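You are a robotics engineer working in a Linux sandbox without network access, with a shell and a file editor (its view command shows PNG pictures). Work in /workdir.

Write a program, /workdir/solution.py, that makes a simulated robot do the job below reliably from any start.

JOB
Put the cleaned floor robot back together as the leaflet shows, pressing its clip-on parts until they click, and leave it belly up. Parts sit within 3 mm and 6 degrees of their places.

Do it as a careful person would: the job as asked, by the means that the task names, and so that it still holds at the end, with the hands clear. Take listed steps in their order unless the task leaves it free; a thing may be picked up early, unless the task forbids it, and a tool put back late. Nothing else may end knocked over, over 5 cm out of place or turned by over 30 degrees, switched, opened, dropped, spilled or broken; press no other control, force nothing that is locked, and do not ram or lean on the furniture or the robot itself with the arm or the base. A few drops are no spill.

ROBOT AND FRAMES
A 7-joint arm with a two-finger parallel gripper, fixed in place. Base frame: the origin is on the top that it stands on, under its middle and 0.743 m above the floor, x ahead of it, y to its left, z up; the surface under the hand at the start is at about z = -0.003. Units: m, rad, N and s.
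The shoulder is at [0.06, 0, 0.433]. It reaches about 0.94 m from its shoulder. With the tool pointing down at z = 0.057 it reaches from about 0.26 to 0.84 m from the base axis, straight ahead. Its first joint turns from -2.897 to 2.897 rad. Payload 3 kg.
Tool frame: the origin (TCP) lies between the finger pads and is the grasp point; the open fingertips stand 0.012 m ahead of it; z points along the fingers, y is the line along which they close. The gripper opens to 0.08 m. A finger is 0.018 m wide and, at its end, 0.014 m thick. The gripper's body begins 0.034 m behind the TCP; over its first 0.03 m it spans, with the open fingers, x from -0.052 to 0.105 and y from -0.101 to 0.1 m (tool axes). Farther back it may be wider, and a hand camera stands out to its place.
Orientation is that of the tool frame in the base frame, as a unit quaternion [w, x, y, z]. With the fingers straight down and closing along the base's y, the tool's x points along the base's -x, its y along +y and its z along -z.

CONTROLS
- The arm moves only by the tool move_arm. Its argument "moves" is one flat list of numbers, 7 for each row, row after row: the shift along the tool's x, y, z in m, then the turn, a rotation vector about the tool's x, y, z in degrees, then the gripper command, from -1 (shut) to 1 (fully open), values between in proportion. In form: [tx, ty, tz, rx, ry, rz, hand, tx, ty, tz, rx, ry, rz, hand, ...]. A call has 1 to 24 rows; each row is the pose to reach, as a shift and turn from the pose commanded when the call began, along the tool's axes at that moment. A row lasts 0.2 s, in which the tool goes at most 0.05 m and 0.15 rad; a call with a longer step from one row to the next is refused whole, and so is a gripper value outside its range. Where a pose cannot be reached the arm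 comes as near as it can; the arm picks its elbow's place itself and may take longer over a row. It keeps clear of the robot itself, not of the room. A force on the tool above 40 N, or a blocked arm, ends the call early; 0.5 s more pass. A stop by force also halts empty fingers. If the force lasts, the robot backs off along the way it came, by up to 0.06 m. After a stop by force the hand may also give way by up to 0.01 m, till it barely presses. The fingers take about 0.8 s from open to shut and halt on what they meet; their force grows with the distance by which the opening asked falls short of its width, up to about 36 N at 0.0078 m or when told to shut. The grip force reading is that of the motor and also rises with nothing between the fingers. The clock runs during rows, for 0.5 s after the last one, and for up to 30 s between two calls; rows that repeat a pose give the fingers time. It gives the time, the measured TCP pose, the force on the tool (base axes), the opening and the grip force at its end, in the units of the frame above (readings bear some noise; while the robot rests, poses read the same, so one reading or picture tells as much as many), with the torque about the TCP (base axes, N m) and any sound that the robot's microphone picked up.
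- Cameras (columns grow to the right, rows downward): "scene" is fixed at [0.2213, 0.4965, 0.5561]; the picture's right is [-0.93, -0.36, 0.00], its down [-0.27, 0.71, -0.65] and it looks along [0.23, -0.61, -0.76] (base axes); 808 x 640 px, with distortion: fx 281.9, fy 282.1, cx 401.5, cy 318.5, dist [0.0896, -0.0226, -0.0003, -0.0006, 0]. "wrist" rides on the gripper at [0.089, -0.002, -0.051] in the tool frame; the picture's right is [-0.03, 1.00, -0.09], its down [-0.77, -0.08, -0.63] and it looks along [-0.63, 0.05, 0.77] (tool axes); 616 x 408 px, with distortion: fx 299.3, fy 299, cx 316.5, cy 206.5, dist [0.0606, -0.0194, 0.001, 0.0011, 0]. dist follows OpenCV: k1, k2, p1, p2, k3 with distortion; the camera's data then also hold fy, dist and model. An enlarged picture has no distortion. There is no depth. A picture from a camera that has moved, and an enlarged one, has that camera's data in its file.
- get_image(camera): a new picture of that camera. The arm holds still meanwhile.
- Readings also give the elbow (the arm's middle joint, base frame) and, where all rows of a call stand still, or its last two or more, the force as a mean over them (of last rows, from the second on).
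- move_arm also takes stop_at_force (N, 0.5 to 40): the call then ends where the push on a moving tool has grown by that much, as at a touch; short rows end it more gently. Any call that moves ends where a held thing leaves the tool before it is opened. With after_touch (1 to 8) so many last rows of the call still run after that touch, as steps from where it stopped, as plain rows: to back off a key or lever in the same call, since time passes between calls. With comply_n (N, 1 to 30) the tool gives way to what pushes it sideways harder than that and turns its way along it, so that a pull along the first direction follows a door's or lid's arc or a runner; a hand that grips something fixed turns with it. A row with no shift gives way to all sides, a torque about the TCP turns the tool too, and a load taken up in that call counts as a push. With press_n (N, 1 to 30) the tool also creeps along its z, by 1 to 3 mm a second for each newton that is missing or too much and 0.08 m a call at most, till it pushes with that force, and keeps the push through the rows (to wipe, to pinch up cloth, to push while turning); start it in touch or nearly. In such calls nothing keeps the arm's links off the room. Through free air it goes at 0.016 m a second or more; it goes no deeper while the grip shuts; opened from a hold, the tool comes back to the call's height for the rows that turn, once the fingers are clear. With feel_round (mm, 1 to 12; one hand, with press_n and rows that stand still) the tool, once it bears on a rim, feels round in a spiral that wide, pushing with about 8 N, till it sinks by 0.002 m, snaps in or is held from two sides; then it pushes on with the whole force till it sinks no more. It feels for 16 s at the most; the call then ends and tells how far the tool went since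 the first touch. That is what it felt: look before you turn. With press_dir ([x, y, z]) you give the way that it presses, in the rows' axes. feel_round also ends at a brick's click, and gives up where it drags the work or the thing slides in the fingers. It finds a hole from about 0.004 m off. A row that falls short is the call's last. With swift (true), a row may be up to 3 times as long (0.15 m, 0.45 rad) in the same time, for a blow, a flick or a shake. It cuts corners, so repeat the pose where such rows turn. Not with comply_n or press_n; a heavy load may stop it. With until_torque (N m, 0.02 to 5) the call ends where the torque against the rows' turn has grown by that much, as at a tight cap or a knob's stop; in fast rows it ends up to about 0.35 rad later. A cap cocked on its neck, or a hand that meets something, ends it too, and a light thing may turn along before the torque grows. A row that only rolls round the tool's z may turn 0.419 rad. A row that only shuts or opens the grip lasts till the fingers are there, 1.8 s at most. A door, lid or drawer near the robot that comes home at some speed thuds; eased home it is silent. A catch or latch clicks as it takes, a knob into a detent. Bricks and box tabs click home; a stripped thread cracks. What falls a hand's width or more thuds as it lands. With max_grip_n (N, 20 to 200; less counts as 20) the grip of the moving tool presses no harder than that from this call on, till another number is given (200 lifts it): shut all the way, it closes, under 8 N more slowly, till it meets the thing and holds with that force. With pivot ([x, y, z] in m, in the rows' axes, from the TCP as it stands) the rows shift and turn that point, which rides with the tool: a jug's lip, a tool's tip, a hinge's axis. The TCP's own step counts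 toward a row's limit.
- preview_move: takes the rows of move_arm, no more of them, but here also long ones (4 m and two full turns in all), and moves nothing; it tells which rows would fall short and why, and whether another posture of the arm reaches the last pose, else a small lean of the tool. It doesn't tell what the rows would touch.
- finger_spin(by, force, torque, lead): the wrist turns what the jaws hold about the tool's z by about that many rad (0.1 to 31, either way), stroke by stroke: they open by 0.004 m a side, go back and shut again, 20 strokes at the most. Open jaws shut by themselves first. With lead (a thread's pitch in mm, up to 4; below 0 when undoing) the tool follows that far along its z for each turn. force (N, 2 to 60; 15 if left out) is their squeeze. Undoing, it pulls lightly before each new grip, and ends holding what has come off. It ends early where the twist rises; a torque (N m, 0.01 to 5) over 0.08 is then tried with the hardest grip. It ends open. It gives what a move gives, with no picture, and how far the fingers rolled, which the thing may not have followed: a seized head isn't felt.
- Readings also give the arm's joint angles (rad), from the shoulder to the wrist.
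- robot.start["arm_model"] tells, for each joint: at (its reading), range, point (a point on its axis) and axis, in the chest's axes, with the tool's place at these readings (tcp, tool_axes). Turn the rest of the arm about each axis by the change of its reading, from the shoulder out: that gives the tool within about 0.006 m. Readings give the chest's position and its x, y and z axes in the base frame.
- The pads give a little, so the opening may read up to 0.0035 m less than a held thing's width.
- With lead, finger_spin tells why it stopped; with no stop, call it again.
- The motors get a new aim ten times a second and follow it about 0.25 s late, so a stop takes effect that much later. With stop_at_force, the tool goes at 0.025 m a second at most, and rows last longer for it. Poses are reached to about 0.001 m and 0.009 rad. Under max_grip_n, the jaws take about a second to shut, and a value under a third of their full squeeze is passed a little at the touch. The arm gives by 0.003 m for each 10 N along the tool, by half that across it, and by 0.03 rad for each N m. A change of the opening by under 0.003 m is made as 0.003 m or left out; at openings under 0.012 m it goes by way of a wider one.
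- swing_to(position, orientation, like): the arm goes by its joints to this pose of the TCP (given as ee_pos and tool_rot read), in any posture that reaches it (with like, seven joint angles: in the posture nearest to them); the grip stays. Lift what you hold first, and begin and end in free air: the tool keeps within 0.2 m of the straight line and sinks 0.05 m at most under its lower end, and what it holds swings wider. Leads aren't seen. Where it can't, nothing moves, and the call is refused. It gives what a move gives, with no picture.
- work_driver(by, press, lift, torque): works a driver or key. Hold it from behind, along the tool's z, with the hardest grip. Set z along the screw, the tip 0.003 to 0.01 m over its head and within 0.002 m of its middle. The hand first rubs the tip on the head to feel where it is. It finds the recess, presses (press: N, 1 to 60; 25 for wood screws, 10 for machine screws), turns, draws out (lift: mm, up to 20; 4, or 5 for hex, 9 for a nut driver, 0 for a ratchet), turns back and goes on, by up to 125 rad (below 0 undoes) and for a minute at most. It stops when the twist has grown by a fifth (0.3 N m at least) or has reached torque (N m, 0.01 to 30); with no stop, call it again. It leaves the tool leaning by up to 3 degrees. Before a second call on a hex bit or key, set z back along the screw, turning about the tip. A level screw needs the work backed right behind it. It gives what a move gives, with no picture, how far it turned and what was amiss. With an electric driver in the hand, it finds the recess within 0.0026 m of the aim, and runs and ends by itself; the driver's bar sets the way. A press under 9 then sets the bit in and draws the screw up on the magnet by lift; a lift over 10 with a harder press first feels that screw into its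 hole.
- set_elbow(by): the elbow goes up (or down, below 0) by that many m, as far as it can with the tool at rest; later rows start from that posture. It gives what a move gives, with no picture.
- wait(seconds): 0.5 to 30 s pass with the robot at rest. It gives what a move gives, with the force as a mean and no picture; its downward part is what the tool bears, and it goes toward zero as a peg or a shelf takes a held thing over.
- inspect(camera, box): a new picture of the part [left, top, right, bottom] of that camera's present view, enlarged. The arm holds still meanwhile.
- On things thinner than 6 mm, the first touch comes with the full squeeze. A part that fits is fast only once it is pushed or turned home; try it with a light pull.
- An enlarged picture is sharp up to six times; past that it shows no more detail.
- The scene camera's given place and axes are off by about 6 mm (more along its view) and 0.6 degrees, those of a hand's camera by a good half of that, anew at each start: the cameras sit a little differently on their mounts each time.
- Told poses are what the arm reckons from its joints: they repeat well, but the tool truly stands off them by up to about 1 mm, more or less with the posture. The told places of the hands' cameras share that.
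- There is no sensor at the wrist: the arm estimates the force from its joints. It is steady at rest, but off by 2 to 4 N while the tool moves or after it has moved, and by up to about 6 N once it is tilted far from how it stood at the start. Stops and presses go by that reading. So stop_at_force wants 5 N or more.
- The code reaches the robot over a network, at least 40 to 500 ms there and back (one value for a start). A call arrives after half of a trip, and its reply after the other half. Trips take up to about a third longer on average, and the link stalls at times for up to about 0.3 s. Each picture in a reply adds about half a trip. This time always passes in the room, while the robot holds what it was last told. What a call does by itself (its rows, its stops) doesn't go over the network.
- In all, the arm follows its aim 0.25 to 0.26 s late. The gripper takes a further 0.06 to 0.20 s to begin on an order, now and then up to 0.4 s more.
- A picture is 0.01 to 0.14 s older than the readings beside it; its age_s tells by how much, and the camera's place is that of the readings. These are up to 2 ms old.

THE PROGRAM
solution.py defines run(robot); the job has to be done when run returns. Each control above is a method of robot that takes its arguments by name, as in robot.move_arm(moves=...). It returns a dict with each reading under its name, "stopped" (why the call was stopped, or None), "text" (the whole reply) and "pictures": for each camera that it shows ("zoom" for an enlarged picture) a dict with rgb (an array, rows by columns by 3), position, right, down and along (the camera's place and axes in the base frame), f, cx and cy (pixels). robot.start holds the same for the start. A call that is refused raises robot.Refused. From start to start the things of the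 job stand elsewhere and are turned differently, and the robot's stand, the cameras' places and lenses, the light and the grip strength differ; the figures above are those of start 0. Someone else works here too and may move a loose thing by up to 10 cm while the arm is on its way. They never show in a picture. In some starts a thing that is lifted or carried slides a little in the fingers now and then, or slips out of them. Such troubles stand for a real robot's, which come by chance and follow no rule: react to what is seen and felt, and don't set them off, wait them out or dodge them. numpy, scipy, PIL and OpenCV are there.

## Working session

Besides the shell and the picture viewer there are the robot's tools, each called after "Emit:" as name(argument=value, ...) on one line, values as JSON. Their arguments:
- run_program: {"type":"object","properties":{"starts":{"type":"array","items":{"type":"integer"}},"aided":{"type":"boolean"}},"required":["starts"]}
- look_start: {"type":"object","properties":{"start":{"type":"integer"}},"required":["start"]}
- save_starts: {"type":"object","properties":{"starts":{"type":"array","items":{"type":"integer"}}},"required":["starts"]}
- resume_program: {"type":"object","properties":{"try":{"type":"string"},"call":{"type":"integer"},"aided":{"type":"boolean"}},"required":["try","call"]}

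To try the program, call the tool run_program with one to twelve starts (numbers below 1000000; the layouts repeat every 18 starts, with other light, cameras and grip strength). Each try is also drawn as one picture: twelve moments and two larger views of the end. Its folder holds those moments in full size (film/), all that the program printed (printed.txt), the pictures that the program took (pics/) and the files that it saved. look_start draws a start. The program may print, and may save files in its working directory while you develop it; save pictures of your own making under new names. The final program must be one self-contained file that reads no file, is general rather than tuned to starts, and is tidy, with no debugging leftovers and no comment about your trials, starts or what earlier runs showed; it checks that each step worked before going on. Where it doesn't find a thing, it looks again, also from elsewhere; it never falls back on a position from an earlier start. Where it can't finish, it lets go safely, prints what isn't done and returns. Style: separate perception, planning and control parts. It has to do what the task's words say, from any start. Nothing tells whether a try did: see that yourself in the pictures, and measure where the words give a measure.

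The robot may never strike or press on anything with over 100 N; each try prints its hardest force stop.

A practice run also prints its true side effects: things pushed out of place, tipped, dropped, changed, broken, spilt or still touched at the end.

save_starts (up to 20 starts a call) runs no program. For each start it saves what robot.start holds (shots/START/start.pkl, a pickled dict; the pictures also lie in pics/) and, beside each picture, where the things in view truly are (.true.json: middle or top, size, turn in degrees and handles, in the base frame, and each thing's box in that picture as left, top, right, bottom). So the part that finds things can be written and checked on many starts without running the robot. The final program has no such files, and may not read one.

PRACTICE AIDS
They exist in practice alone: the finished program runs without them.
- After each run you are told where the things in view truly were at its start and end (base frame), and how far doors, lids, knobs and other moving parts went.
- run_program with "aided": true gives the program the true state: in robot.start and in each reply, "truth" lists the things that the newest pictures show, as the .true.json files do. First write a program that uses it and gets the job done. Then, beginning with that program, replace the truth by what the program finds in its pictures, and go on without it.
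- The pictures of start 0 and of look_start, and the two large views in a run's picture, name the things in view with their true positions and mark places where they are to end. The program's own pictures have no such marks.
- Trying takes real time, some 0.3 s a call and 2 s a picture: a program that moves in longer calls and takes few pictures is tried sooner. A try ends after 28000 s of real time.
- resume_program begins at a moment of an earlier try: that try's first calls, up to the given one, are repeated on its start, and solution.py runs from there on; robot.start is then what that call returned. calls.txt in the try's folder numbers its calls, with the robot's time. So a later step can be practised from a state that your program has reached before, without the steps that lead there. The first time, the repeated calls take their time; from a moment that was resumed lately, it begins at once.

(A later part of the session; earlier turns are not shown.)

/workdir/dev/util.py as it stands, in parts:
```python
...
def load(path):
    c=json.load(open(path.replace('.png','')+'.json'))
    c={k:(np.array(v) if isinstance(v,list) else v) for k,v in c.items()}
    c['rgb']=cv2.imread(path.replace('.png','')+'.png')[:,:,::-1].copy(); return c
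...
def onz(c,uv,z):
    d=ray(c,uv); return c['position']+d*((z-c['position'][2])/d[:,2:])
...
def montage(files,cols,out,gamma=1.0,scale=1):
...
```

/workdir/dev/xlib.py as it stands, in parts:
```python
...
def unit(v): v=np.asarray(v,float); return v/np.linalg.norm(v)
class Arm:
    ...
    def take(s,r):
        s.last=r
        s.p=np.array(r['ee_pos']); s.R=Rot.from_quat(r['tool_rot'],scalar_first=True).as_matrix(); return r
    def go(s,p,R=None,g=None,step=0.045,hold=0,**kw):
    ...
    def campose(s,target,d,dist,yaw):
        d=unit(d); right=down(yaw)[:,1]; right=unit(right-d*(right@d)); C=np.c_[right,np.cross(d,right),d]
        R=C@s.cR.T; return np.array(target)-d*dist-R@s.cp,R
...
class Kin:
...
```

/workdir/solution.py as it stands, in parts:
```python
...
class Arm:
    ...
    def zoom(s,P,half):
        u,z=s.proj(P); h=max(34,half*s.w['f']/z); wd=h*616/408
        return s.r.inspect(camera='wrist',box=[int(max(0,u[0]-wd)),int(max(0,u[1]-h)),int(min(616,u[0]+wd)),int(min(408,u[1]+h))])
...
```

```bash
cd /workdir; cat solution.py; python3 -c "
import pickle,numpy as np
s=pickle.load(open('shots/0/start.pkl','rb'))
for k,v in s.items():
    if k=='pictures':
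        for c,p in v.items(): print(c,{a:(b if a!='rgb' else b.shape) for a,b in p.items()})
    else: print(k,repr(v)[:1500])
"; ls runs/005_start7 runs/005_start7/pics | head -60; ls start0/pics
```

```text
import numpy as np, cv2, pickle, time
from scipy.spatial.transform import Rotation as Rot
def Rz(a): return Rot.from_rotvec([0,0,a]).as_matrix()
def down(yaw): return Rz(yaw)@np.diag([-1.,1,-1])
def unit(v): v=np.asarray(v,float); return v/np.linalg.norm(v)
class Arm:
    def __init__(s,robot):
        s.r=robot; s.take(robot.start); s.g=1.0 if s.last['width']>0.078 else -1.0
        w=robot.start['pictures'].get('wrist') if robot.start.get('pictures') else None
        if w is None: w=robot.get_image(camera='wrist')['pictures']['wrist']
        s.w=w
        s.cp=s.R.T@(w['position']-s.p); s.cR=s.R.T@np.c_[w['right'],w['down'],w['along']]
        s.cR=Rot.from_matrix(s.cR).as_matrix()
    def take(s,r):
        s.last=r
        s.p=np.array(r['ee_pos']); s.R=Rot.from_quat(r['tool_rot'],scalar_first=True).as_matrix(); return r
    def go(s,p,R=None,g=None,step=0.045,hold=0,**kw):
        R=s.R if R is None else R
        if g is not None: s.g=g
        while True:
            t=s.R.T@(np.array(p)-s.p); w=Rot.from_matrix(s.R.T@R).as_rotvec()
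            n=int(max(1,np.ceil(np.linalg.norm(t)/step),np.ceil(np.linalg.norm(w)/0.14)))
            m=min(n,24-hold)
            rows=[[*(t*k/n),*np.degrees(w*k/n),s.g] for k in range(1,m+1)]
            rows+=[rows[-1]]*hold
            r=s.take(s.r.move_arm(moves=[float(x) for x in np.ravel(rows)],**kw))
            if m==n or r['stopped']: return r
    def campose(s,target,d,dist,yaw):
        d=unit(d); right=down(yaw)[:,1]; right=unit(right-d*(right@d)); C=np.c_[right,np.cross(d,right),d]
        R=C@s.cR.T; return np.array(target)-d*dist-R@s.cp,R
    def look(s,target,d,dist,yaw):
        return s.go(*s.campose(target,d,dist,yaw))
    def proj(s,P):
        q=(s.R@s.cR).T@(np.array(P)-s.p-s.R@s.cp); w=s.w
        r2=(q[0]**2+q[1]**2)/q[2]**2; k=1+w['dist'][0]*r2+w['dist'][1]*r2*r2
        return np.array([w['cx']+w['f']*k*q[0]/q[2],w['cy']+w['f']*k*q[1]/q[2]]),q[2]
    def zoom(s,P,half):
        u,z=s.proj(P); h=max(34,half*s.w['f']/z); wd=h*616/408
        return s.r.inspect(camera='wrist',box=[int(max(0,u[0]-wd)),int(max(0,u[1]-h)),int(min(616,u[0]+wd)),int(min(408,u[1]+h))])
    def travel(s,p,R,g=None):
        if g is not None: s.g=g
        A=polar(s.p,s.R);B=polar(np.array(p),R)
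        n=2
        while True:
            path=[unpolar(A+(B-A)*k/n) for k in range(n+1)]
            d=max(max(np.linalg.norm(a[0]-b[0])/0.047,Rot.from_matrix(a[1].T@b[1]).magnitude()/0.14) for a,b in zip(path,path[1:]))
            if d<=1: break
            n=int(np.ceil(n*d))
        path=path[1:]
        while path:
            rows=[[*(s.R.T@(q-s.p)),*np.degrees(Rot.from_matrix(s.R.T@Q).as_rotvec()),s.g] for q,Q in path[:20]]
            path=path[20:]
            r=s.take(s.r.move_arm(moves=[float(x) for x in np.ravel(rows)]))
            if r['stopped']: print(r['text'][:300]); return r
            if path: return s.travel(p,R)
        return r
def polar(p,R):
    az=np.arctan2(p[1],p[0]-.06); Q=Rz(-az)@R; ax=np.cross([0,0,-1],Q[:,2]); n=np.linalg.norm(ax)
    w=ax/max(n,1e-12)*np.arctan2(n,-Q[2,2]); Q=Rot.from_rotvec(-w).as_matrix()@Q
    rel=(np.arctan2(-Q[1,0],-Q[0,0])-np.pi/4+np.pi)%(2*np.pi)-np.pi+np.pi/4
    return np.array([np.hypot(p[1],p[0]-.06),az,p[2],w[0],w[1],rel])
def unpolar(c):
    return np.array([.06+c[0]*np.cos(c[1]),c[0]*np.sin(c[1]),c[2]]),Rz(c[1])@Rot.from_rotvec([c[3],c[4],0]).as_matrix()@down(c[5])
class Kin:
    def __init__(s,m,chest):
        s.at=np.array(m['at']);s.rng=np.array(m['range']);s.pt=np.array(m['point'])+chest;s.ax=np.array([unit(a) for a in m['axis']])
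        s.tcp=np.array(m['tcp'])+chest;s.R0=np.array(m['tool_axes']).T
    def fk(s,q):
        R=np.eye(3);t=np.zeros(3);P=[];A=[]
        for i in range(7):
            P.append(R@s.pt[i]+t);A.append(R@s.ax[i])
            Q=cv2.Rodrigues(s.ax[i]*(q[i]-s.at[i]))[0]
            t=R@(s.pt[i]-Q@s.pt[i])+t;R=R@Q
        return R@s.tcp+t,R@s.R0,np.array(P),np.array(A)
    def ik(s,p,R):
        c=polar(p,R);q=np.array([c[1],0.4,0,2.1,0,0.5,-c[5]]);W=np.array([1,1,.6,1,.3,1,1])
        for it in range(80):
            t,Q,P,A=s.fk(q);e=np.r_[p-t,0.3*cv2.Rodrigues(R@Q.T)[0].ravel()]
            if np.linalg.norm(e)<1e-4:break
            J=np.r_[np.cross(A,t-P).T,0.3*A.T]*W
            d=W*(J.T@np.linalg.solve(J@J.T+1e-4*np.eye(6),e));q=np.clip(q+d*min(1,.4/abs(d).max()),s.rng[:,0],s.rng[:,1])
        return q,np.linalg.norm(e)
def run(robot):
    a=Arm(robot); T=robot.start['truth']; out=[]; hand=[]; K=Kin(robot.start['arm_model'],np.array(robot.start['chest position']))
    B=np.array(T[0]['centre']);B[2]=0.064
    for yaw,tilt,dist,off in ((0,0,.48,(0,0)),(0,0,.3,(0,.12)),(0,0,.3,(0,-.12)),(0,0,.2,(0,0)),(-1.5,.5,.19,(0,0)),(0,.4,.19,(0.03,0)),(1.5,.5,.19,(0,0)),(3,.55,.19,(-.03,0))):
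        d=Rz(yaw)@[np.sin(tilt),0,-np.cos(tilt)]
        a.travel(*a.campose(B+[*off,0],d,dist,yaw)); robot.wait(seconds=.5)
        if dist>.25:
            for i in (-.07,.07): out.append(a.zoom(B+[i,0,0],.1)['pictures']['zoom'])
        else:
            for box in ([0,0,308,204],[308,0,616,204],[0,150,308,354],[308,150,616,354]): out.append(robot.inspect(camera='wrist',box=box)['pictures']['zoom'])
    S=robot.start['pictures']['scene']
    def szoom(P,half):
        q=P-S['position'];z=q@S['along'];u=S['cx']+S['f']*(q@S['right'])/z;v=S['cy']+S['f']*(q@S['down'])/z;h=half*S['f']/z
        return robot.inspect(camera='scene',box=[int(max(0,u-1.26*h)),int(max(0,v-h)),int(min(808,u+1.26*h)),int(min(640,v+h))])['pictures']['zoom']
    p=np.array([.45,.2,.24]);a.travel(p,down(0))
    d=unit(p+[0,0,.02]-S['position']);z=unit(np.array([0,0,-1])+d*d[2])
    for x in (d,np.cross(z,d),-d):
        R=np.c_[x,np.cross(z,x),z]
        try: a.take(robot.swing_to(position=list(p),orientation=list(Rot.from_matrix(R).as_quat(scalar_first=True))))
        except robot.Refused as e: print(e); continue
        a.go(a.p,a.R,g=-.25,hold=5)
        hand.append((a.p,a.R,a.last['width'],szoom(p-z*.06,.14),szoom(p-z*.01,.045)))
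    pickle.dump((out,hand),open('cal.pkl','wb'))
stopped None
text 'time_s: 0.0\nee_pos: [0.287, -0.3972, 0.2717]\ntool_rot: [0.0, 0.0, 1.0, 0.0]\ncontact_force: [0.0, 0.0, 0.0]\nmoment: [0.0, 0.0, 0.0]\nwidth: 0.08\ngrasp_force: 0.0\njoint angles: [-1.037, 0.005, -0.016, 2.534, 0.0, 0.602, -1.051]\nelbow: [0.1021, -0.0729, 0.7491]\nchest position: [-0.0, 0.0, 0.4329]\nchest axes: [[1.0, -0.0003, 0.0], [0.0003, 1.0, 0.0], [0.0, 0.0, 1.0]]'
time_s 0.0
ee_pos [0.287, -0.3972, 0.2717]
tool_rot [0.0, 0.0, 1.0, 0.0]
contact_force [0.0, 0.0, 0.0]
moment [0.0, 0.0, 0.0]
width 0.08
grasp_force 0.0
joint angles [-1.037, 0.005, -0.016, 2.534, 0.0, 0.602, -1.051]
elbow [0.1021, -0.0729, 0.7491]
chest position [-0.0, 0.0, 0.4329]
chest axes [[1.0, -0.0003, 0.0], [0.0003, 1.0, 0.0], [0.0, 0.0, 1.0]]
scene {'position': array([0.2213, 0.4965, 0.5561]), 'right': array([-0.9337, -0.3582,  0.    ]), 'down': array([-0.2716,  0.7081, -0.6518]), 'along': array([ 0.2334, -0.6085, -0.7584]), 'f': 281.9, 'cx': 401.5, 'cy': 318.5, 'fy': 282.1, 'dist': array([ 0.0896, -0.0226, -0.0003, -0.0006,  0.    ]), 'model': 'radial', 'age_s': 0.11, 'rgb': (640, 808, 3)}
wrist {'position': array([ 0.1975, -0.3987,  0.3234]), 'right': array([0.0272, 0.9956, 0.0902]), 'down': array([ 0.7751, -0.0779,  0.6271]), 'along': array([ 0.6313,  0.0528, -0.7738]), 'f': 299.3, 'cx': 316.5, 'cy': 206.5, 'fy': 299.0, 'dist': array([ 0.0606, -0.0194,  0.001 ,  0.0011,  0.    ]), 'model': 'radial', 'age_s': 0.043, 'rgb': (408, 616, 3)}
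arm_model {'at': [-1.03638, 0.00506, -0.01484, 2.53509, 0.00017, 0.60127, -1.05156], 'range': [[-2.86234, 2.86234], [-1.72788, 1.72788], [-2.86234, 2.86234], [0.10472, 3.03687], [-2.86234, 2.86234], [-0.57596, 3.12414], [-3.64774, 2.07694]], 'point': [[0.06, 0.0, 0.0], [0.06, 0.0, 0.0], [0.0608, -0.0014, 0.316], [0.1018, -0.073, 0.3156], [0.2434, -0.3207, 0.0457], [0.2434, -0.3207, 0.0457], [0.2871, -0.3971, -0.0613]], 'axis': [[0.0, 0.0, 1.0], [0.8606, 0.5094, 0.0], [0.0025, -0.0043, 1.0], [0.868, 0.4965, -0.0001], [0.2809, -0.4913, -0.8245], [0.8681, 0.4963, 0.0001], [0.0001, -0.0001, -1.0]], 'slides': [False, False, False, False, False, False, False], 'tcp': [0.2871, -0.3971, -0.1613], 'tool_axes': [[-1.0, -0.0001, -0.0001], [-0.0001, 1.0, -0.0001], [0.0001, -0.0001, -1.0]]}
runs/005_start7:
calls.txt
film
film.png
pics
printed.txt
solution.py

runs/005_start7/pics:
000_scene.json
000_scene.png
000_wrist.json
000_wrist.png
002_zoom.json
002_zoom.png
003_zoom.json
003_zoom.png
004_zoom.json
004_zoom.png
005_zoom.json
005_zoom.png
006_zoom.json
006_zoom.png
007_zoom.json
007_zoom.png
008_zoom.json
008_zoom.png
009_zoom.json
009_zoom.png
010_zoom.json
010_zoom.png
011_zoom.json
011_zoom.png
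014_zoom.json
014_zoom.png
015_zoom.json
015_zoom.png
016_zoom.json
016_zoom.png
017_zoom.json
017_zoom.png
018_zoom.json
018_zoom.png
019_zoom.json
019_zoom.png
020_zoom.json
020_zoom.png
023_zoom.json
023_zoom.png
024_zoom.json
024_zoom.png
025_zoom.json
025_zoom.png
026_zoom.json
026_zoom.png
027_zoom.json
027_zoom.png
028_zoom.json
028_zoom.png
029_zoom.json
000_scene.json
000_scene.png
000_wrist.json
000_wrist.png
```

View /workdir/start0/pics/000_scene.png

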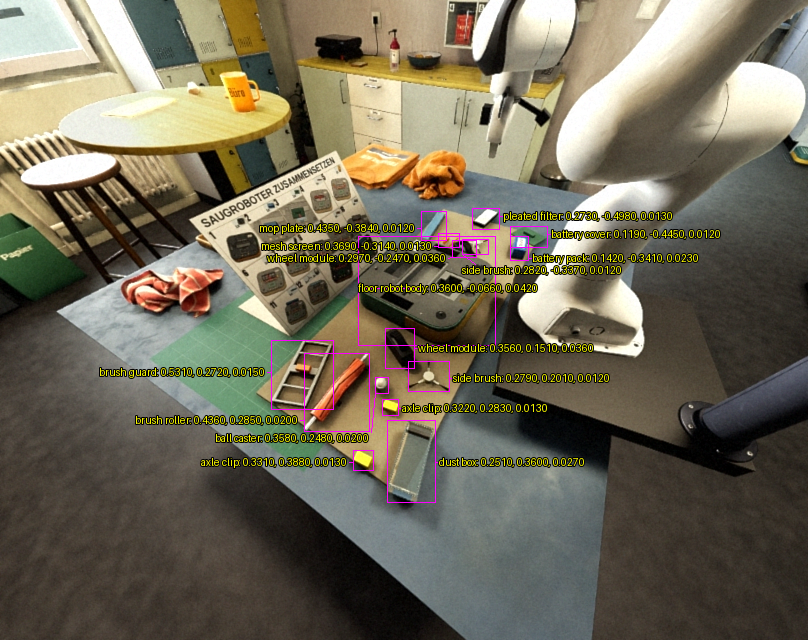

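```bash
cd /workdir; cat runs/005_start7/solution.py | tail -30; ls runs/005_start7/pics/*.png | wc -l; python3 -c "
import sys;sys.path.insert(0,'dev')
from util import *
import glob
f=sorted(glob.glob('runs/005_start7/pics/*zoom.png'))
montage(f,6,'v.png',scale=.42)
"
```

```text
    def proj(s,P):
        q=(s.R@s.cR).T@(np.array(P)-s.p-s.R@s.cp); w=s.w
        r2=(q[0]**2+q[1]**2)/q[2]**2; k=1+w['dist'][0]*r2+w['dist'][1]*r2*r2
        return np.array([w['cx']+w['f']*k*q[0]/q[2],w['cy']+w['f']*k*q[1]/q[2]]),q[2]
    def zoom(s,P,half):
        u,z=s.proj(P); h=max(34,half*s.w['f']/z); wd=h*616/408
        return s.r.inspect(camera='wrist',box=[int(max(0,u[0]-wd)),int(max(0,u[1]-h)),int(min(616,u[0]+wd)),int(min(408,u[1]+h))])
def run(robot):
    a=Arm(robot); T=robot.start['truth']
    C=np.array([0.696,0.126,0.122]); ex=np.array([-0.249,-0.968,0]); ey=np.array([0.968*.5,-0.249*.5,0.866])
    t=time.time()
    r=a.look(C,[0.75,-0.19,-0.6],0.33,-0.25); print(r['text'],r.keys(),r['pictures'].keys(),time.time()-t)
    a.zoom(C,0.16)
    for j in (0.075,-0.01,-0.095):
        for i in (-0.14,0,0.14):
            a.zoom(C+ex*i+ey*j,0.052)
    print(time.time()-t)
    B=np.array(T[0]['centre']);B[2]=0.074
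    r=a.look(B,[0,0,-1],0.3,-0.1); print(r['text'])
    a.zoom(B,0.16)
    for i in (-0.095,0,0.095):
        for j in (-0.07,0.07):
            a.zoom(B+Rz(-0.1)@[i,j,0],0.055)
    for yaw in (-1.67,-0.1,1.47,3.04):
        d=Rz(yaw)@[0.5,0,-0.87]
        r=a.look(B,d,0.3,yaw); print(r['text'])
        a.zoom(B,0.15)
        for i in (-0.095,0,0.095):
            for j in (-0.07,0.07):
                a.zoom(B+Rz(yaw)@[i,j,0],0.055)
47
```

View /workdir/v.png

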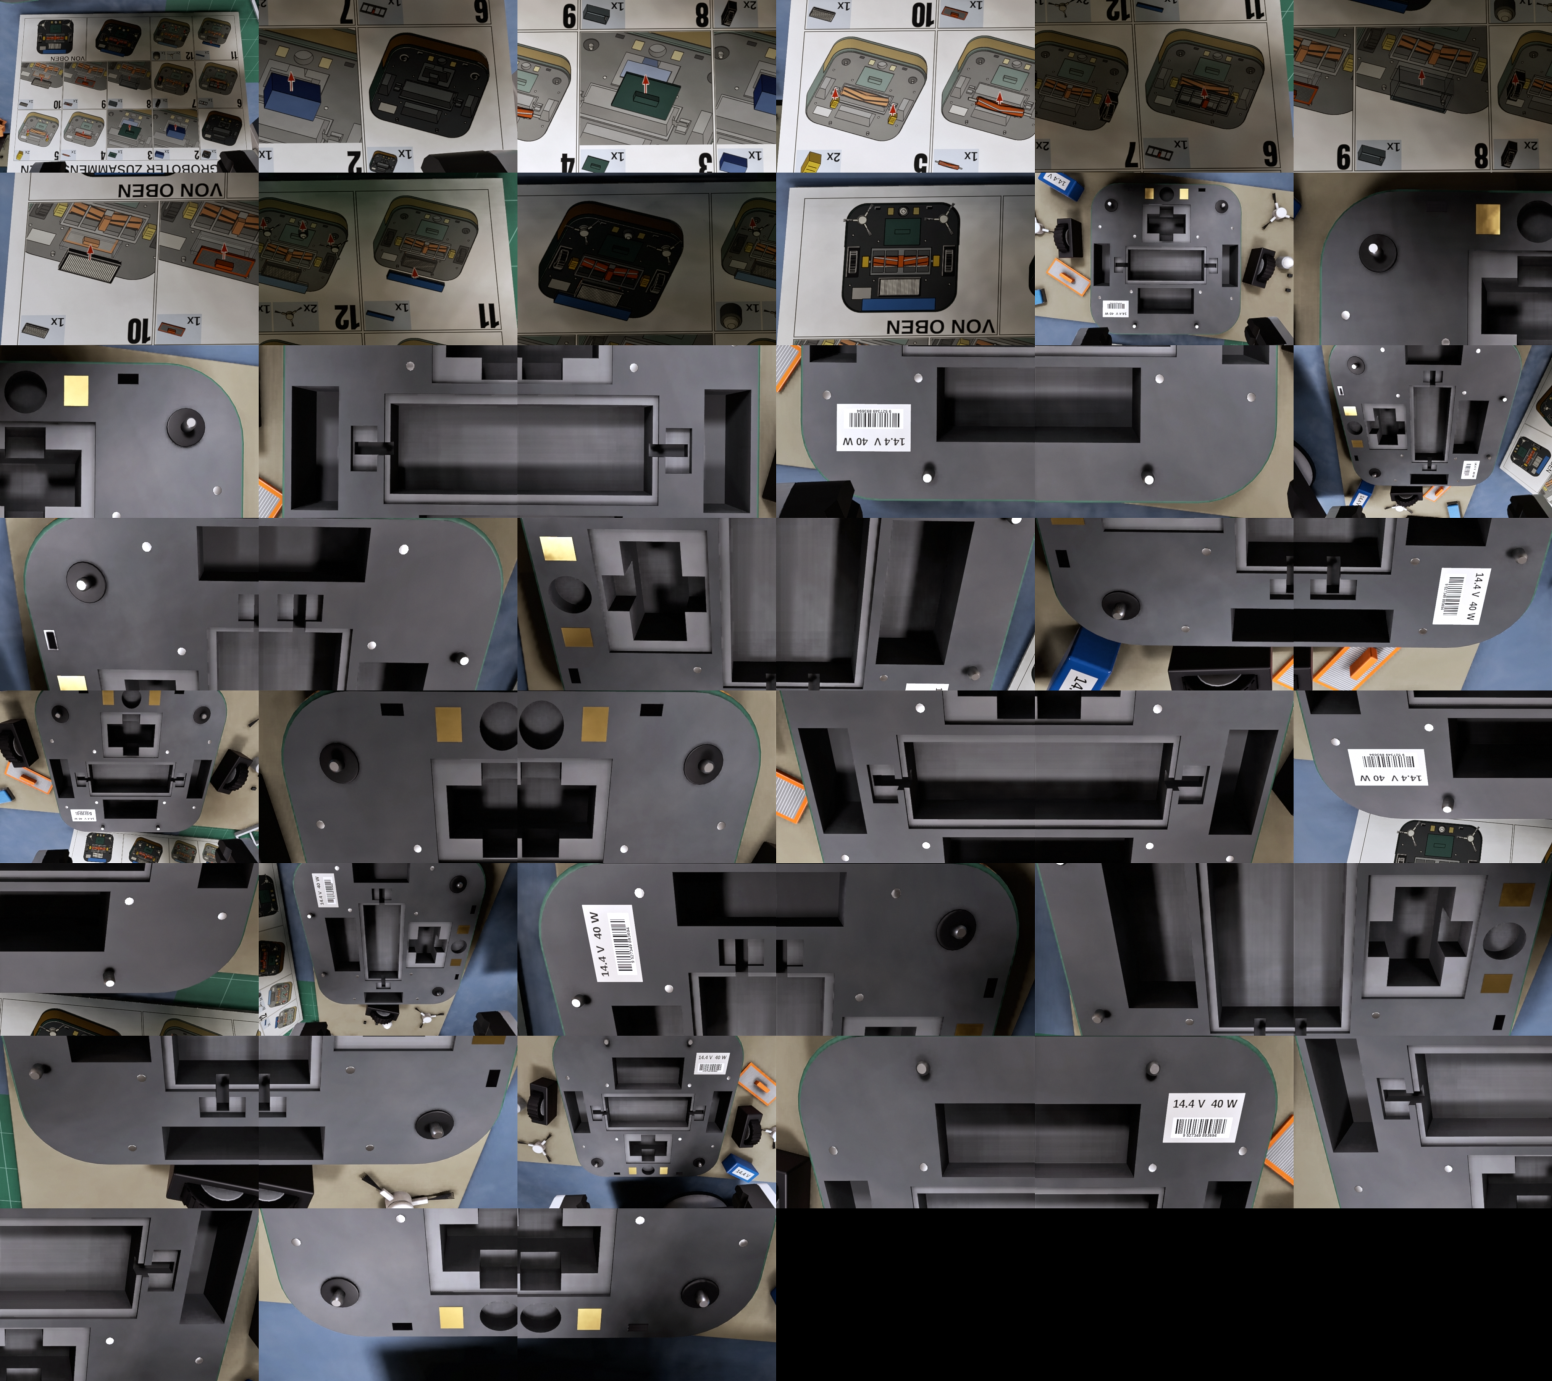

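```bash
cd /workdir; tail -22 runs/008_start7/solution.py; python3 -c "
import sys;sys.path.insert(0,'dev')
from util import *
import glob
f=sorted(glob.glob('runs/008_start7/pics/*zoom.png'));print(len(f))
montage(f[::2][:36],6,'v.png',scale=.42,gamma=.8)
"; cat dev/m4.py
```

```text
            d=W*(J.T@np.linalg.solve(J@J.T+1e-4*np.eye(6),e));q=np.clip(q+d*min(1,.4/abs(d).max()),s.rng[:,0],s.rng[:,1])
        return q,np.linalg.norm(e)
def run(robot):
    a=Arm(robot); T=robot.start['truth']; out=[]; K=Kin(robot.start['arm_model'],np.array(robot.start['chest position']))
    for k,t in enumerate(T[1:],1):
        P=np.array(t['centre']); az=np.arctan2(P[1],P[0]-.06)
        if k in (11,12,13): continue
        for yaw,tilt,dist in ((az,0,0.22),(az-1.5,0.62,0.25),(az,0.7,0.25),(az+1.5,0.62,0.25),(az+3,0.8,0.25)):
            d=Rz(yaw)@[np.sin(tilt),0,-np.cos(tilt)]
            p,R=a.campose(P,d,dist,yaw); c=P-d*dist
            j,e=K.ik(p,R)
            if e>1e-3 or j[3]>2.95 or abs(j[4])>.8: continue
            q=c-[0.696,0.126,0]
            if q@[.968,-.249,0]>-0.12 and abs(q@[.249,.968,0])<0.33: continue
            r=a.travel(p,R)
            if abs(r['joint angles'][4])>1.2 or np.linalg.norm(a.p-p)>0.01 or Rot.from_matrix(a.R.T@R).magnitude()>0.05:
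                print('short',k,r['joint angles'],j.round(2))
                try: r=a.take(robot.swing_to(position=list(p),orientation=list(Rot.from_matrix(R).as_quat(scalar_first=True)),like=list(j)))
                except robot.Refused as e: print(e); continue
            z=a.zoom(P,max(t['size'])*0.45)
            out.append((k,t['name'],z['pictures']['zoom'],a.p,a.R))
    pickle.dump(out,open('parts.pkl','wb'))
47
exec(open('dev/meas.py').read())
def und(c):
    K=np.array([[c['f'],0,c['cx']],[0,c['fy'],c['cy']],[0,0,1]]);c['rgb']=cv2.undistort(c['rgb'],K,c['dist']);return c
ims=[]
for s in (15,14,12):
    c=und(load(f'shots/{s}/pics/000_scene'))
    ims.append(grid(ortho([c],[0,0,.1],[1,0,0],[0,1,0],.6,.6,.001),.001,.04))
montage(ims,3,'v.png',.6)
for s in range(18):
    T=json.load(open(f'shots/{s}/pics/000_scene.true.json'))['things']
    print(s,[(t['name'],t['centre'][:2],t['yaw']) for t in T if 'yaw' in t and not .23<np.hypot(t['centre'][0]-.06,t['centre'][1])<.765])
```

View /workdir/v.png

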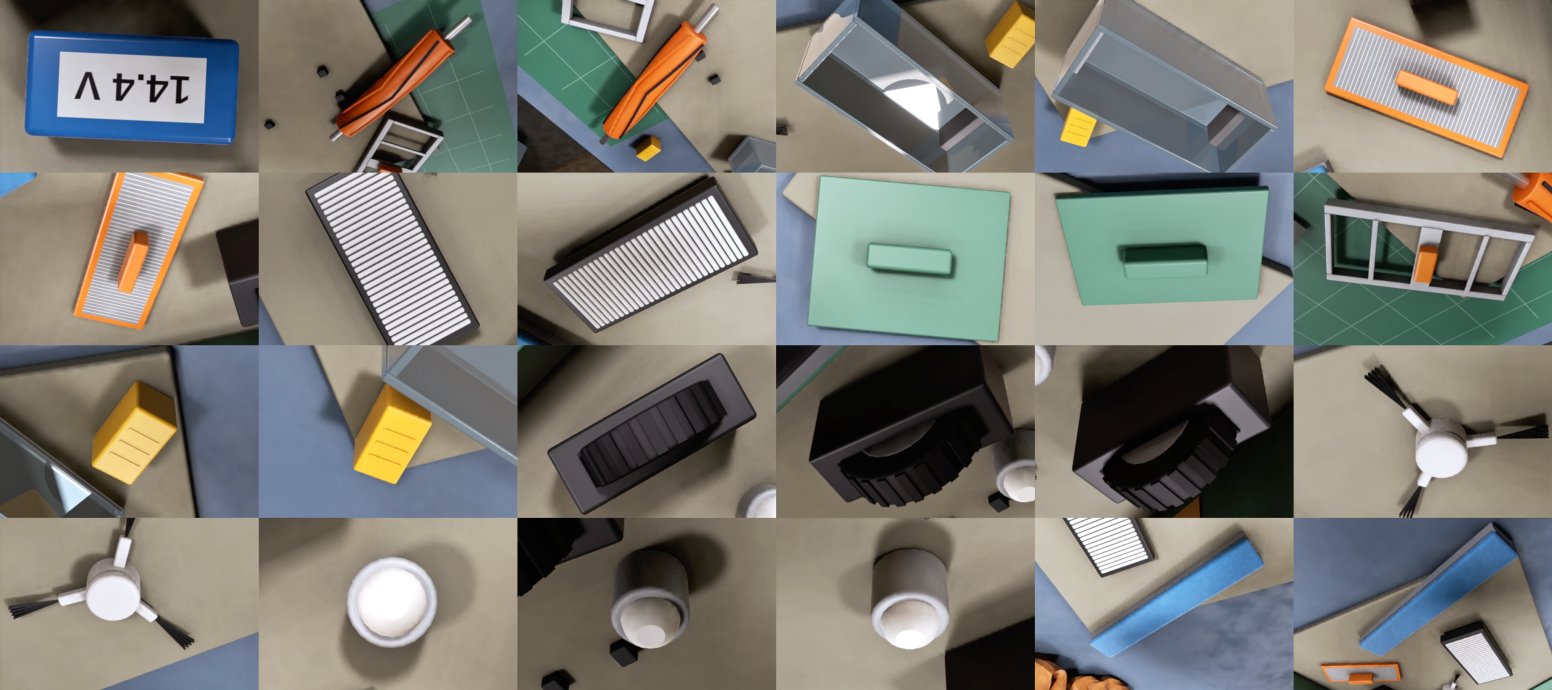

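```bash
cd /workdir; cat > dev/truth.py <<'E'
import json,glob,numpy as np
def things(s):
    out=[]
    for k in (s%18,s%18+18):
        for f in sorted(glob.glob(f'/workdir/shots/{k}/pics/*.true.json')):
            for t in json.load(open(f))['things']:
                if 'centre' in t and not any(t['name']==o['name'] and np.linalg.norm(np.subtract(t['centre'],o['centre']))<.03 for o in out): out.append(t)
    return out
E
python3 -c "
import sys;sys.path.insert(0,'dev')
from truth import *
for s in range(18):
    T=things(s); b=T[0]
    print(s,len(T),'body',b['centre'],b['yaw'],b['size'][0],[(t['name'],t['centre'],t.get('yaw')) for t in T[16:]])
    for t in T[1:16]:
        x,y=t['centre'][:2];r=np.hypot(x-.06,y);az=np.degrees(np.arctan2(y,x-.06))
        if not .245<r<.765: print('     ',t['name'],t['centre'],'r %.3f az %.0f rel %.0f'%(r,az,(t['yaw']-az+90)%180-90),'tilt',t['tilt'])
"
```

```text
0 16 body [0.36, -0.066, 0.042] -104.0 0.291 []
1 16 body [0.459, -0.126, 0.04] -159.0 0.294 []
      battery pack [0.184, -0.124, 0.021] r 0.175 az -45 rel -33 tilt 0
      brush roller [0.891, 0.154, 0.01] r 0.845 az 10 rel -74 tilt 136
      battery cover [0.068, -0.212, 0.01] r 0.212 az -88 rel 26 tilt 0
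2 16 body [0.42, -0.026, 0.036] -130.0 0.283 []
      battery pack [0.156, -0.173, 0.017] r 0.198 az -61 rel 54 tilt 0
3 16 body [0.453, 0.402, 0.04] 141.0 0.281 []
      dust box [0.83, 0.343, 0.026] r 0.843 az 24 rel -67 tilt 0
      axle clip [0.823, 0.274, 0.013] r 0.811 az 20 rel 69 tilt 0
      axle clip [0.855, 0.19, 0.005] r 0.817 az 13 rel -61 tilt 0
4 16 body [0.48, 0.014, 0.042] -132.0 0.299 []
      battery pack [0.235, -0.089, 0.023] r 0.196 az -27 rel 68 tilt 0
      brush roller [0.824, 0.273, 0.02] r 0.811 az 20 rel 33 tilt 1
      battery cover [0.097, -0.224, 0.011] r 0.227 az -81 rel 56 tilt 0
      brush guard [0.85, 0.08, 0.013] r 0.794 az 6 rel -63 tilt 4
      axle clip [0.745, 0.367, 0.013] r 0.777 az 28 rel 83 tilt 0
5 16 body [0.369, 0.126, 0.039] -79.0 0.287 []
6 16 body [0.364, 0.072, 0.038] -94.0 0.292 []
      battery pack [0.235, -0.134, 0.019] r 0.220 az -37 rel -62 tilt 0
7 16 body [0.403, 0.101, 0.037] -96.0 0.288 []
      battery pack [0.22, -0.104, 0.018] r 0.191 az -33 rel 87 tilt 0
8 16 body [0.38, 0.065, 0.043] -87.0 0.298 []
9 16 body [0.375, -0.304, 0.04] -180.0 0.285 []
      battery pack [0.138, -0.204, 0.022] r 0.218 az -69 rel 87 tilt 0
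      dust box [0.846, -0.195, 0.022] r 0.810 az -14 rel 86 tilt 7
      brush guard [0.744, -0.414, 0.015] r 0.800 az -31 rel 18 tilt 0
10 16 body [0.343, 0.214, 0.039] -79.0 0.298 []
      battery pack [0.244, -0.005, 0.02] r 0.184 az -2 rel -88 tilt 0
11 16 body [0.374, 0.09, 0.04] -88.0 0.293 []
      battery pack [0.243, -0.143, 0.021] r 0.232 az -38 rel -38 tilt 0
12 17 body [0.47, 0.052, 0.044] -125.0 0.295 [('service mat', [0.457, 0.046, 0.005], -126.0)]
      battery pack [0.182, -0.138, 0.025] r 0.184 az -49 rel -61 tilt 0
      brush guard [0.814, 0.213, 0.017] r 0.784 az 16 rel 1 tilt 6
13 16 body [0.361, 0.072, 0.039] -80.0 0.277 []
14 16 body [0.461, 0.012, 0.04] -135.0 0.287 []
      battery pack [0.213, -0.072, 0.021] r 0.169 az -25 rel 83 tilt 0
      brush roller [0.757, 0.338, 0.018] r 0.775 az 26 rel -78 tilt 11
      battery cover [0.07, -0.212, 0.01] r 0.212 az -87 rel -39 tilt 9
      brush guard [0.851, 0.18, 0.014] r 0.811 az 13 rel 0 tilt 0
      axle clip [0.705, 0.458, 0.004] r 0.791 az 35 rel 36 tilt 0
15 16 body [0.344, 0.298, 0.039] -92.0 0.293 []
      battery pack [0.202, 0.072, 0.02] r 0.159 az 27 rel -26 tilt 0
      dust box [0.222, 0.767, 0.022] r 0.784 az 78 rel -33 tilt 7
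      battery cover [0.219, -0.136, 0.008] r 0.209 az -41 rel -9 tilt 0
      brush guard [0.512, 0.688, 0.012] r 0.823 az 57 rel 17 tilt 0
      axle clip [0.308, 0.726, 0.01] r 0.767 az 71 rel 55 tilt 0
16 16 body [0.361, 0.077, 0.039] -86.0 0.278 []
17 16 body [0.474, 0.015, 0.041] -133.0 0.299 []
      battery pack [0.111, -0.171, 0.022] r 0.178 az -73 rel 86 tilt 0
```

```bash
cd /workdir; cp dev/xlib.py solution.py; cat >> solution.py <<'E'
def run(robot):
    a=Arm(robot); S=robot.start['pictures']['scene']['position']; K=Kin(robot.start['arm_model'],np.array(robot.start['chest position']))
    a.go(a.p+[0,0,.13])
    sg=np.sign(S[1])
    for tgt in (S-[0,0,.2],np.array([-.1,.1*sg,.25])):
        c=np.array([.45,0.05*sg,.47]); d=unit(tgt-c); yaw=np.arctan2(d[1],d[0])
        p,R=a.campose(c+d*.1,d,.1,yaw)
        try: a.take(robot.swing_to(position=list(p),orientation=list(Rot.from_matrix(R).as_quat(scalar_first=True))))
        except robot.Refused as e: print(e); continue
        robot.get_image(camera='wrist')
    print(S)
E
```

```text
(no output)
```

Emit:
run_program(starts=[0,14], aided=true)

```text
start 0: the program ran to its end; ended at 6 s after 5 calls; force stops 0; side effects: none; picture: runs/010_start0/film.png
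truly, at the start (base frame, m): floor robot body middle [0.36, -0.066, 0.042], turned -104.0 degrees; battery pack middle [0.142, -0.341, 0.023], turned -88.0 degrees; brush roller middle [0.436, 0.285, 0.02], turned -101.0 degrees; dust box middle [0.251, 0.36, 0.027], turned 92.0 degrees; mesh screen middle [0.369, -0.314, 0.013], turned 74.0 degrees; pleated filter middle [0.273, -0.498, 0.013], turned 73.0 degrees; battery cover middle [0.119, -0.445, 0.012], turned 148.0 degrees; brush guard middle [0.531, 0.272, 0.015], turned -80.0 degrees; axle clip middle [0.322, 0.283, 0.013], turned 91.0 degrees; wheel module middle [0.356, 0.151, 0.036], turned -128.0 degrees; side brush middle [0.279, 0.201, 0.012], turned 47.0 degrees; axle clip middle [0.331, 0.388, 0.013], turned 87.0 degrees; wheel module middle [0.297, -0.247, 0.036], turned -133.0 degrees; side brush middle [0.282, -0.337, 0.012], turned -7.0 degrees; ball caster middle [0.358, 0.248, 0.02], turned 102.0 degrees; mop plate middle [0.435, -0.384, 0.012], turned -93.0 degrees
truly, at the end (base frame, m): floor robot body middle [0.36, -0.066, 0.042], turned -104.0 degrees; battery pack middle [0.142, -0.341, 0.023], turned -88.0 degrees; brush roller middle [0.436, 0.285, 0.02], turned -101.0 degrees; dust box middle [0.251, 0.36, 0.027], turned 92.0 degrees; mesh screen middle [0.369, -0.314, 0.013], turned 74.0 degrees; pleated filter middle [0.273, -0.498, 0.013], turned 73.0 degrees; battery cover middle [0.119, -0.445, 0.012], turned 148.0 degrees; brush guard middle [0.531, 0.272, 0.015], turned -80.0 degrees; axle clip middle [0.322, 0.283, 0.013], turned 91.0 degrees; wheel module middle [0.356, 0.151, 0.036], turned -128.0 degrees; side brush middle [0.279, 0.201, 0.012], turned 47.0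 degrees; axle clip middle [0.331, 0.388, 0.013], turned 87.0 degrees; wheel module middle [0.297, -0.247, 0.036], turned -133.0 degrees; side brush middle [0.282, -0.337, 0.012], turned -7.0 degrees; ball caster middle [0.358, 0.248, 0.02], turned 102.0 degrees; mop plate middle [0.435, -0.384, 0.012], turned -93.0 degrees
[0.2213 0.4965 0.5561]

start 14: the program ran to its end; ended at 7 s after 5 calls; force stops 0; side effects: none; picture: runs/010_start14/film.png
truly, at the start (base frame, m): floor robot body middle [0.461, 0.012, 0.04], turned -135.0 degrees; battery pack middle [0.213, -0.072, 0.021], turned 58.0 degrees; brush roller middle [0.757, 0.338, 0.018], turned 128.0 degrees; dust box middle [0.619, 0.383, 0.025], turned 50.0 degrees; mesh screen middle [0.366, -0.203, 0.012], turned 53.0 degrees; pleated filter middle [0.2, -0.329, 0.011], turned -161.0 degrees; battery cover middle [0.07, -0.212, 0.01], turned -126.0 degrees; brush guard middle [0.851, 0.18, 0.014], turned -167.0 degrees; axle clip middle [0.705, 0.458, 0.004], turned 71.0 degrees; wheel module middle [0.596, 0.177, 0.035], turned -94.0 degrees; side brush middle [0.53, 0.296, 0.011], turned 26.0 degrees; axle clip middle [0.682, 0.315, 0.012], turned -63.0 degrees; wheel module middle [0.32, -0.117, 0.035], turned 65.0 degrees; side brush middle [0.285, -0.177, 0.011], turned 20.0 degrees; ball caster middle [0.641, 0.287, 0.019], turned -102.0 degrees; mop plate middle [0.332, -0.355, 0.011], turned -137.0 degrees
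truly, at the end (base frame, m): floor robot body middle [0.461, 0.012, 0.04], turned -135.0 degrees; battery pack middle [0.213, -0.072, 0.021], turned 58.0 degrees; brush roller middle [0.757, 0.338, 0.018], turned 128.0 degrees; dust box middle [0.619, 0.383, 0.025], turned 50.0 degrees; mesh screen middle [0.366, -0.203, 0.012], turned 53.0 degrees; pleated filter middle [0.2, -0.329, 0.011], turned -161.0 degrees; battery cover middle [0.07, -0.212, 0.01], turned -126.0 degrees; brush guard middle [0.851, 0.18, 0.014], turned -167.0 degrees; axle clip middle [0.705, 0.458, 0.004], turned 71.0 degrees; wheel module middle [0.596, 0.177, 0.035], turned -94.0 degrees; side brush middle [0.53, 0.296, 0.011], turned 26.0 degrees; axle clip middle [0.682, 0.315, 0.012], turned -63.0 degrees; wheel module middle [0.32, -0.117, 0.035], turned 65.0 degrees; side brush middle [0.285, -0.177, 0.011], turned 20.0 degrees; ball caster middle [0.641, 0.287, 0.019], turned -102.0 degrees; mop plate middle [0.332, -0.355, 0.011], turned -137.0 degrees
[ 0.0521 -0.4963  0.5553]
```

```bash
cd /workdir; python3 -c "
import sys;sys.path.insert(0,'dev')
from util import *
import glob
f=sorted(glob.glob('runs/010_start*/pics/00[1-9]_wrist.png'));print(f)
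montage(f,2,'v.png',gamma=.7)
"
```

```text
['runs/010_start0/pics/003_wrist.png', 'runs/010_start0/pics/006_wrist.png', 'runs/010_start14/pics/003_wrist.png', 'runs/010_start14/pics/006_wrist.png']
```

View /workdir/v.png

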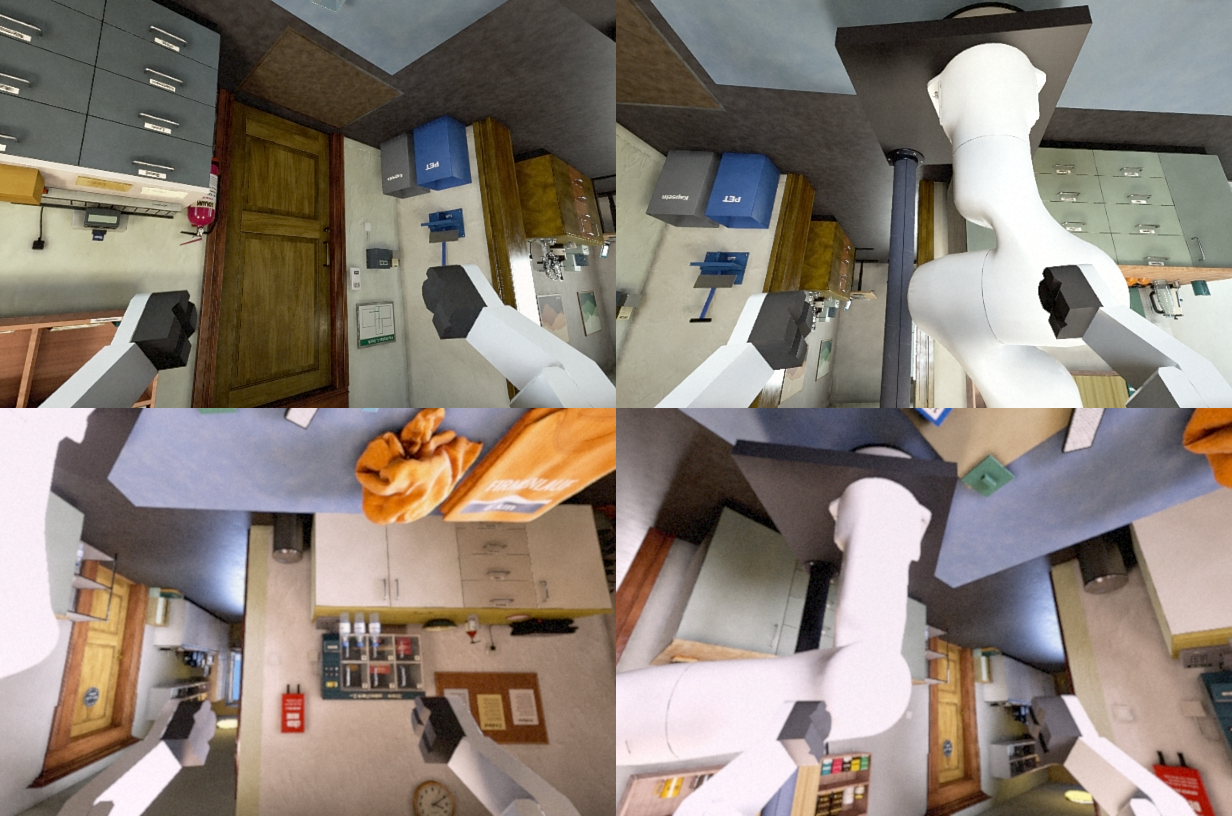

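```bash
cd /workdir; python3 -c "
import sys;sys.path.insert(0,'dev')
from util import *
a=load('runs/010_start0/pics/006_wrist');b=load('runs/010_start14/pics/006_wrist')
print(onz(a,[(836-616,46),(1091-616,23),(903-616,157),(895-616,167)],.1)); print(onz(a,[(838-616,29),(1088-616,6)],.08));print(onz(a,[(985-616,2),(945-616,17),(1022-616,10)],.0))
print(onz(b,[(732-616,453-408),(957-616,476-408),(797-616,570-408),(822-616,567-408)],.1)); print(onz(b,[(739-616,441-408),(956-616,463-408)],.08));print(onz(b,[(885-616,445-408)],.0))
"; python3 -c "
import pickle,numpy as np
for s in range(0,37):
    d=pickle.load(open(f'/workdir/shots/{s}/start.pkl','rb'));w=d['pictures']['wrist'];print(s,d['ee_pos'],d['tool_rot'],w['f'],np.round(w['position']-d['ee_pos'],3),np.round(w['along'],2),w['rgb'].shape[:2]) if s<14 else 0
"
```

```text
[[ 0.14742393  0.21551834  0.1       ]
 [ 0.14945329 -0.12771285  0.1       ]
 [-0.15523743  0.17593174  0.1       ]
 [-0.20095402  0.20469861  0.1       ]]
[[ 0.15716054  0.21095253  0.08      ]
 [ 0.15783381 -0.12407924  0.08      ]]
[[ 1.20880526e-01 -7.14576677e-05  0.00000000e+00]
 [ 1.03003565e-01  6.26622195e-02  0.00000000e+00]
 [ 1.02432784e-01 -5.91877282e-02  0.00000000e+00]]
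[[ 0.15045334  0.21684341  0.1       ]
 [ 0.14716446 -0.12437415  0.1       ]
 [-0.17345884  0.24205321  0.1       ]
 [-0.15130367  0.1716514   0.1       ]]
[[ 0.15525507  0.20932094  0.08      ]
 [ 0.15409024 -0.12199827  0.08      ]]
[[ 0.11582035 -0.00020521  0.        ]]
0 [0.287, -0.3972, 0.2717] [0.0, 0.0, 1.0, 0.0] 299.3 [-0.089 -0.002  0.052] [ 0.63  0.05 -0.77] (408, 616)
1 [0.4302, -0.224, 0.3538] [-0.001, 0.0, 1.0, 0.0] 313.2 [-0.094 -0.003  0.052] [ 0.56 -0.06 -0.83] (408, 616)
2 [0.4171, -0.1556, 0.2825] [0.001, -0.001, 1.0, 0.0] 280.4 [-0.093  0.002  0.05 ] [ 0.6   0.04 -0.8 ] (408, 616)
3 [0.3446, 0.331, 0.3001] [0.0, -0.001, 1.0, 0.0] 307.7 [-0.091 -0.002  0.047] [ 0.62  0.02 -0.79] (408, 616)
4 [0.4837, 0.0041, 0.2985] [0.0, 0.0, 1.0, 0.0] 313.8 [-0.097  0.003  0.051] [ 0.59 -0.05 -0.81] (408, 616)
5 [0.4702, 0.1208, 0.3054] [0.0, -0.001, 1.0, 0.0] 279.5 [-0.087 -0.006  0.052] [ 0.52  0.07 -0.85] (408, 616)
6 [0.4984, 0.1114, 0.3118] [0.0, 0.0, 1.0, 0.0] 314.4 [-0.091  0.003  0.053] [ 0.61 -0.06 -0.79] (408, 616)
7 [0.451, 0.0661, 0.3499] [0.0, 0.0, 1.0, 0.0] 283.1 [-0.087 -0.003  0.052] [ 0.52 -0.   -0.86] (408, 616)
8 [0.3725, 0.3349, 0.2933] [-0.001, 0.002, 1.0, 0.0] 259.6 [-0.09   0.003  0.053] [ 0.5   0.02 -0.87] (408, 616)
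9 [0.4773, -0.192, 0.2661] [0.0, 0.0, 1.0, 0.0] 272.9 [-0.091  0.006  0.053] [ 0.61 -0.02 -0.79] (408, 616)
10 [0.483, -0.0434, 0.333] [0.0, 0.001, 1.0, 0.0] 267.9 [-0.093 -0.006  0.05 ] [ 0.57  0.05 -0.82] (408, 616)
11 [0.2788, 0.2985, 0.3366] [0.0, 0.0, 1.0, 0.0] 295.4 [-0.085  0.003  0.05 ] [ 0.55  0.01 -0.84] (408, 616)
12 [0.3917, -0.3315, 0.3136] [0.0, 0.0, 1.0, 0.001] 304.8 [-0.091 -0.001  0.05 ] [ 0.63  0.05 -0.77] (408, 616)
13 [0.4345, -0.2152, 0.3206] [0.0, 0.001, 1.0, 0.0] 257.5 [-0.095 -0.004  0.051] [ 0.49 -0.01 -0.87] (408, 616)
```

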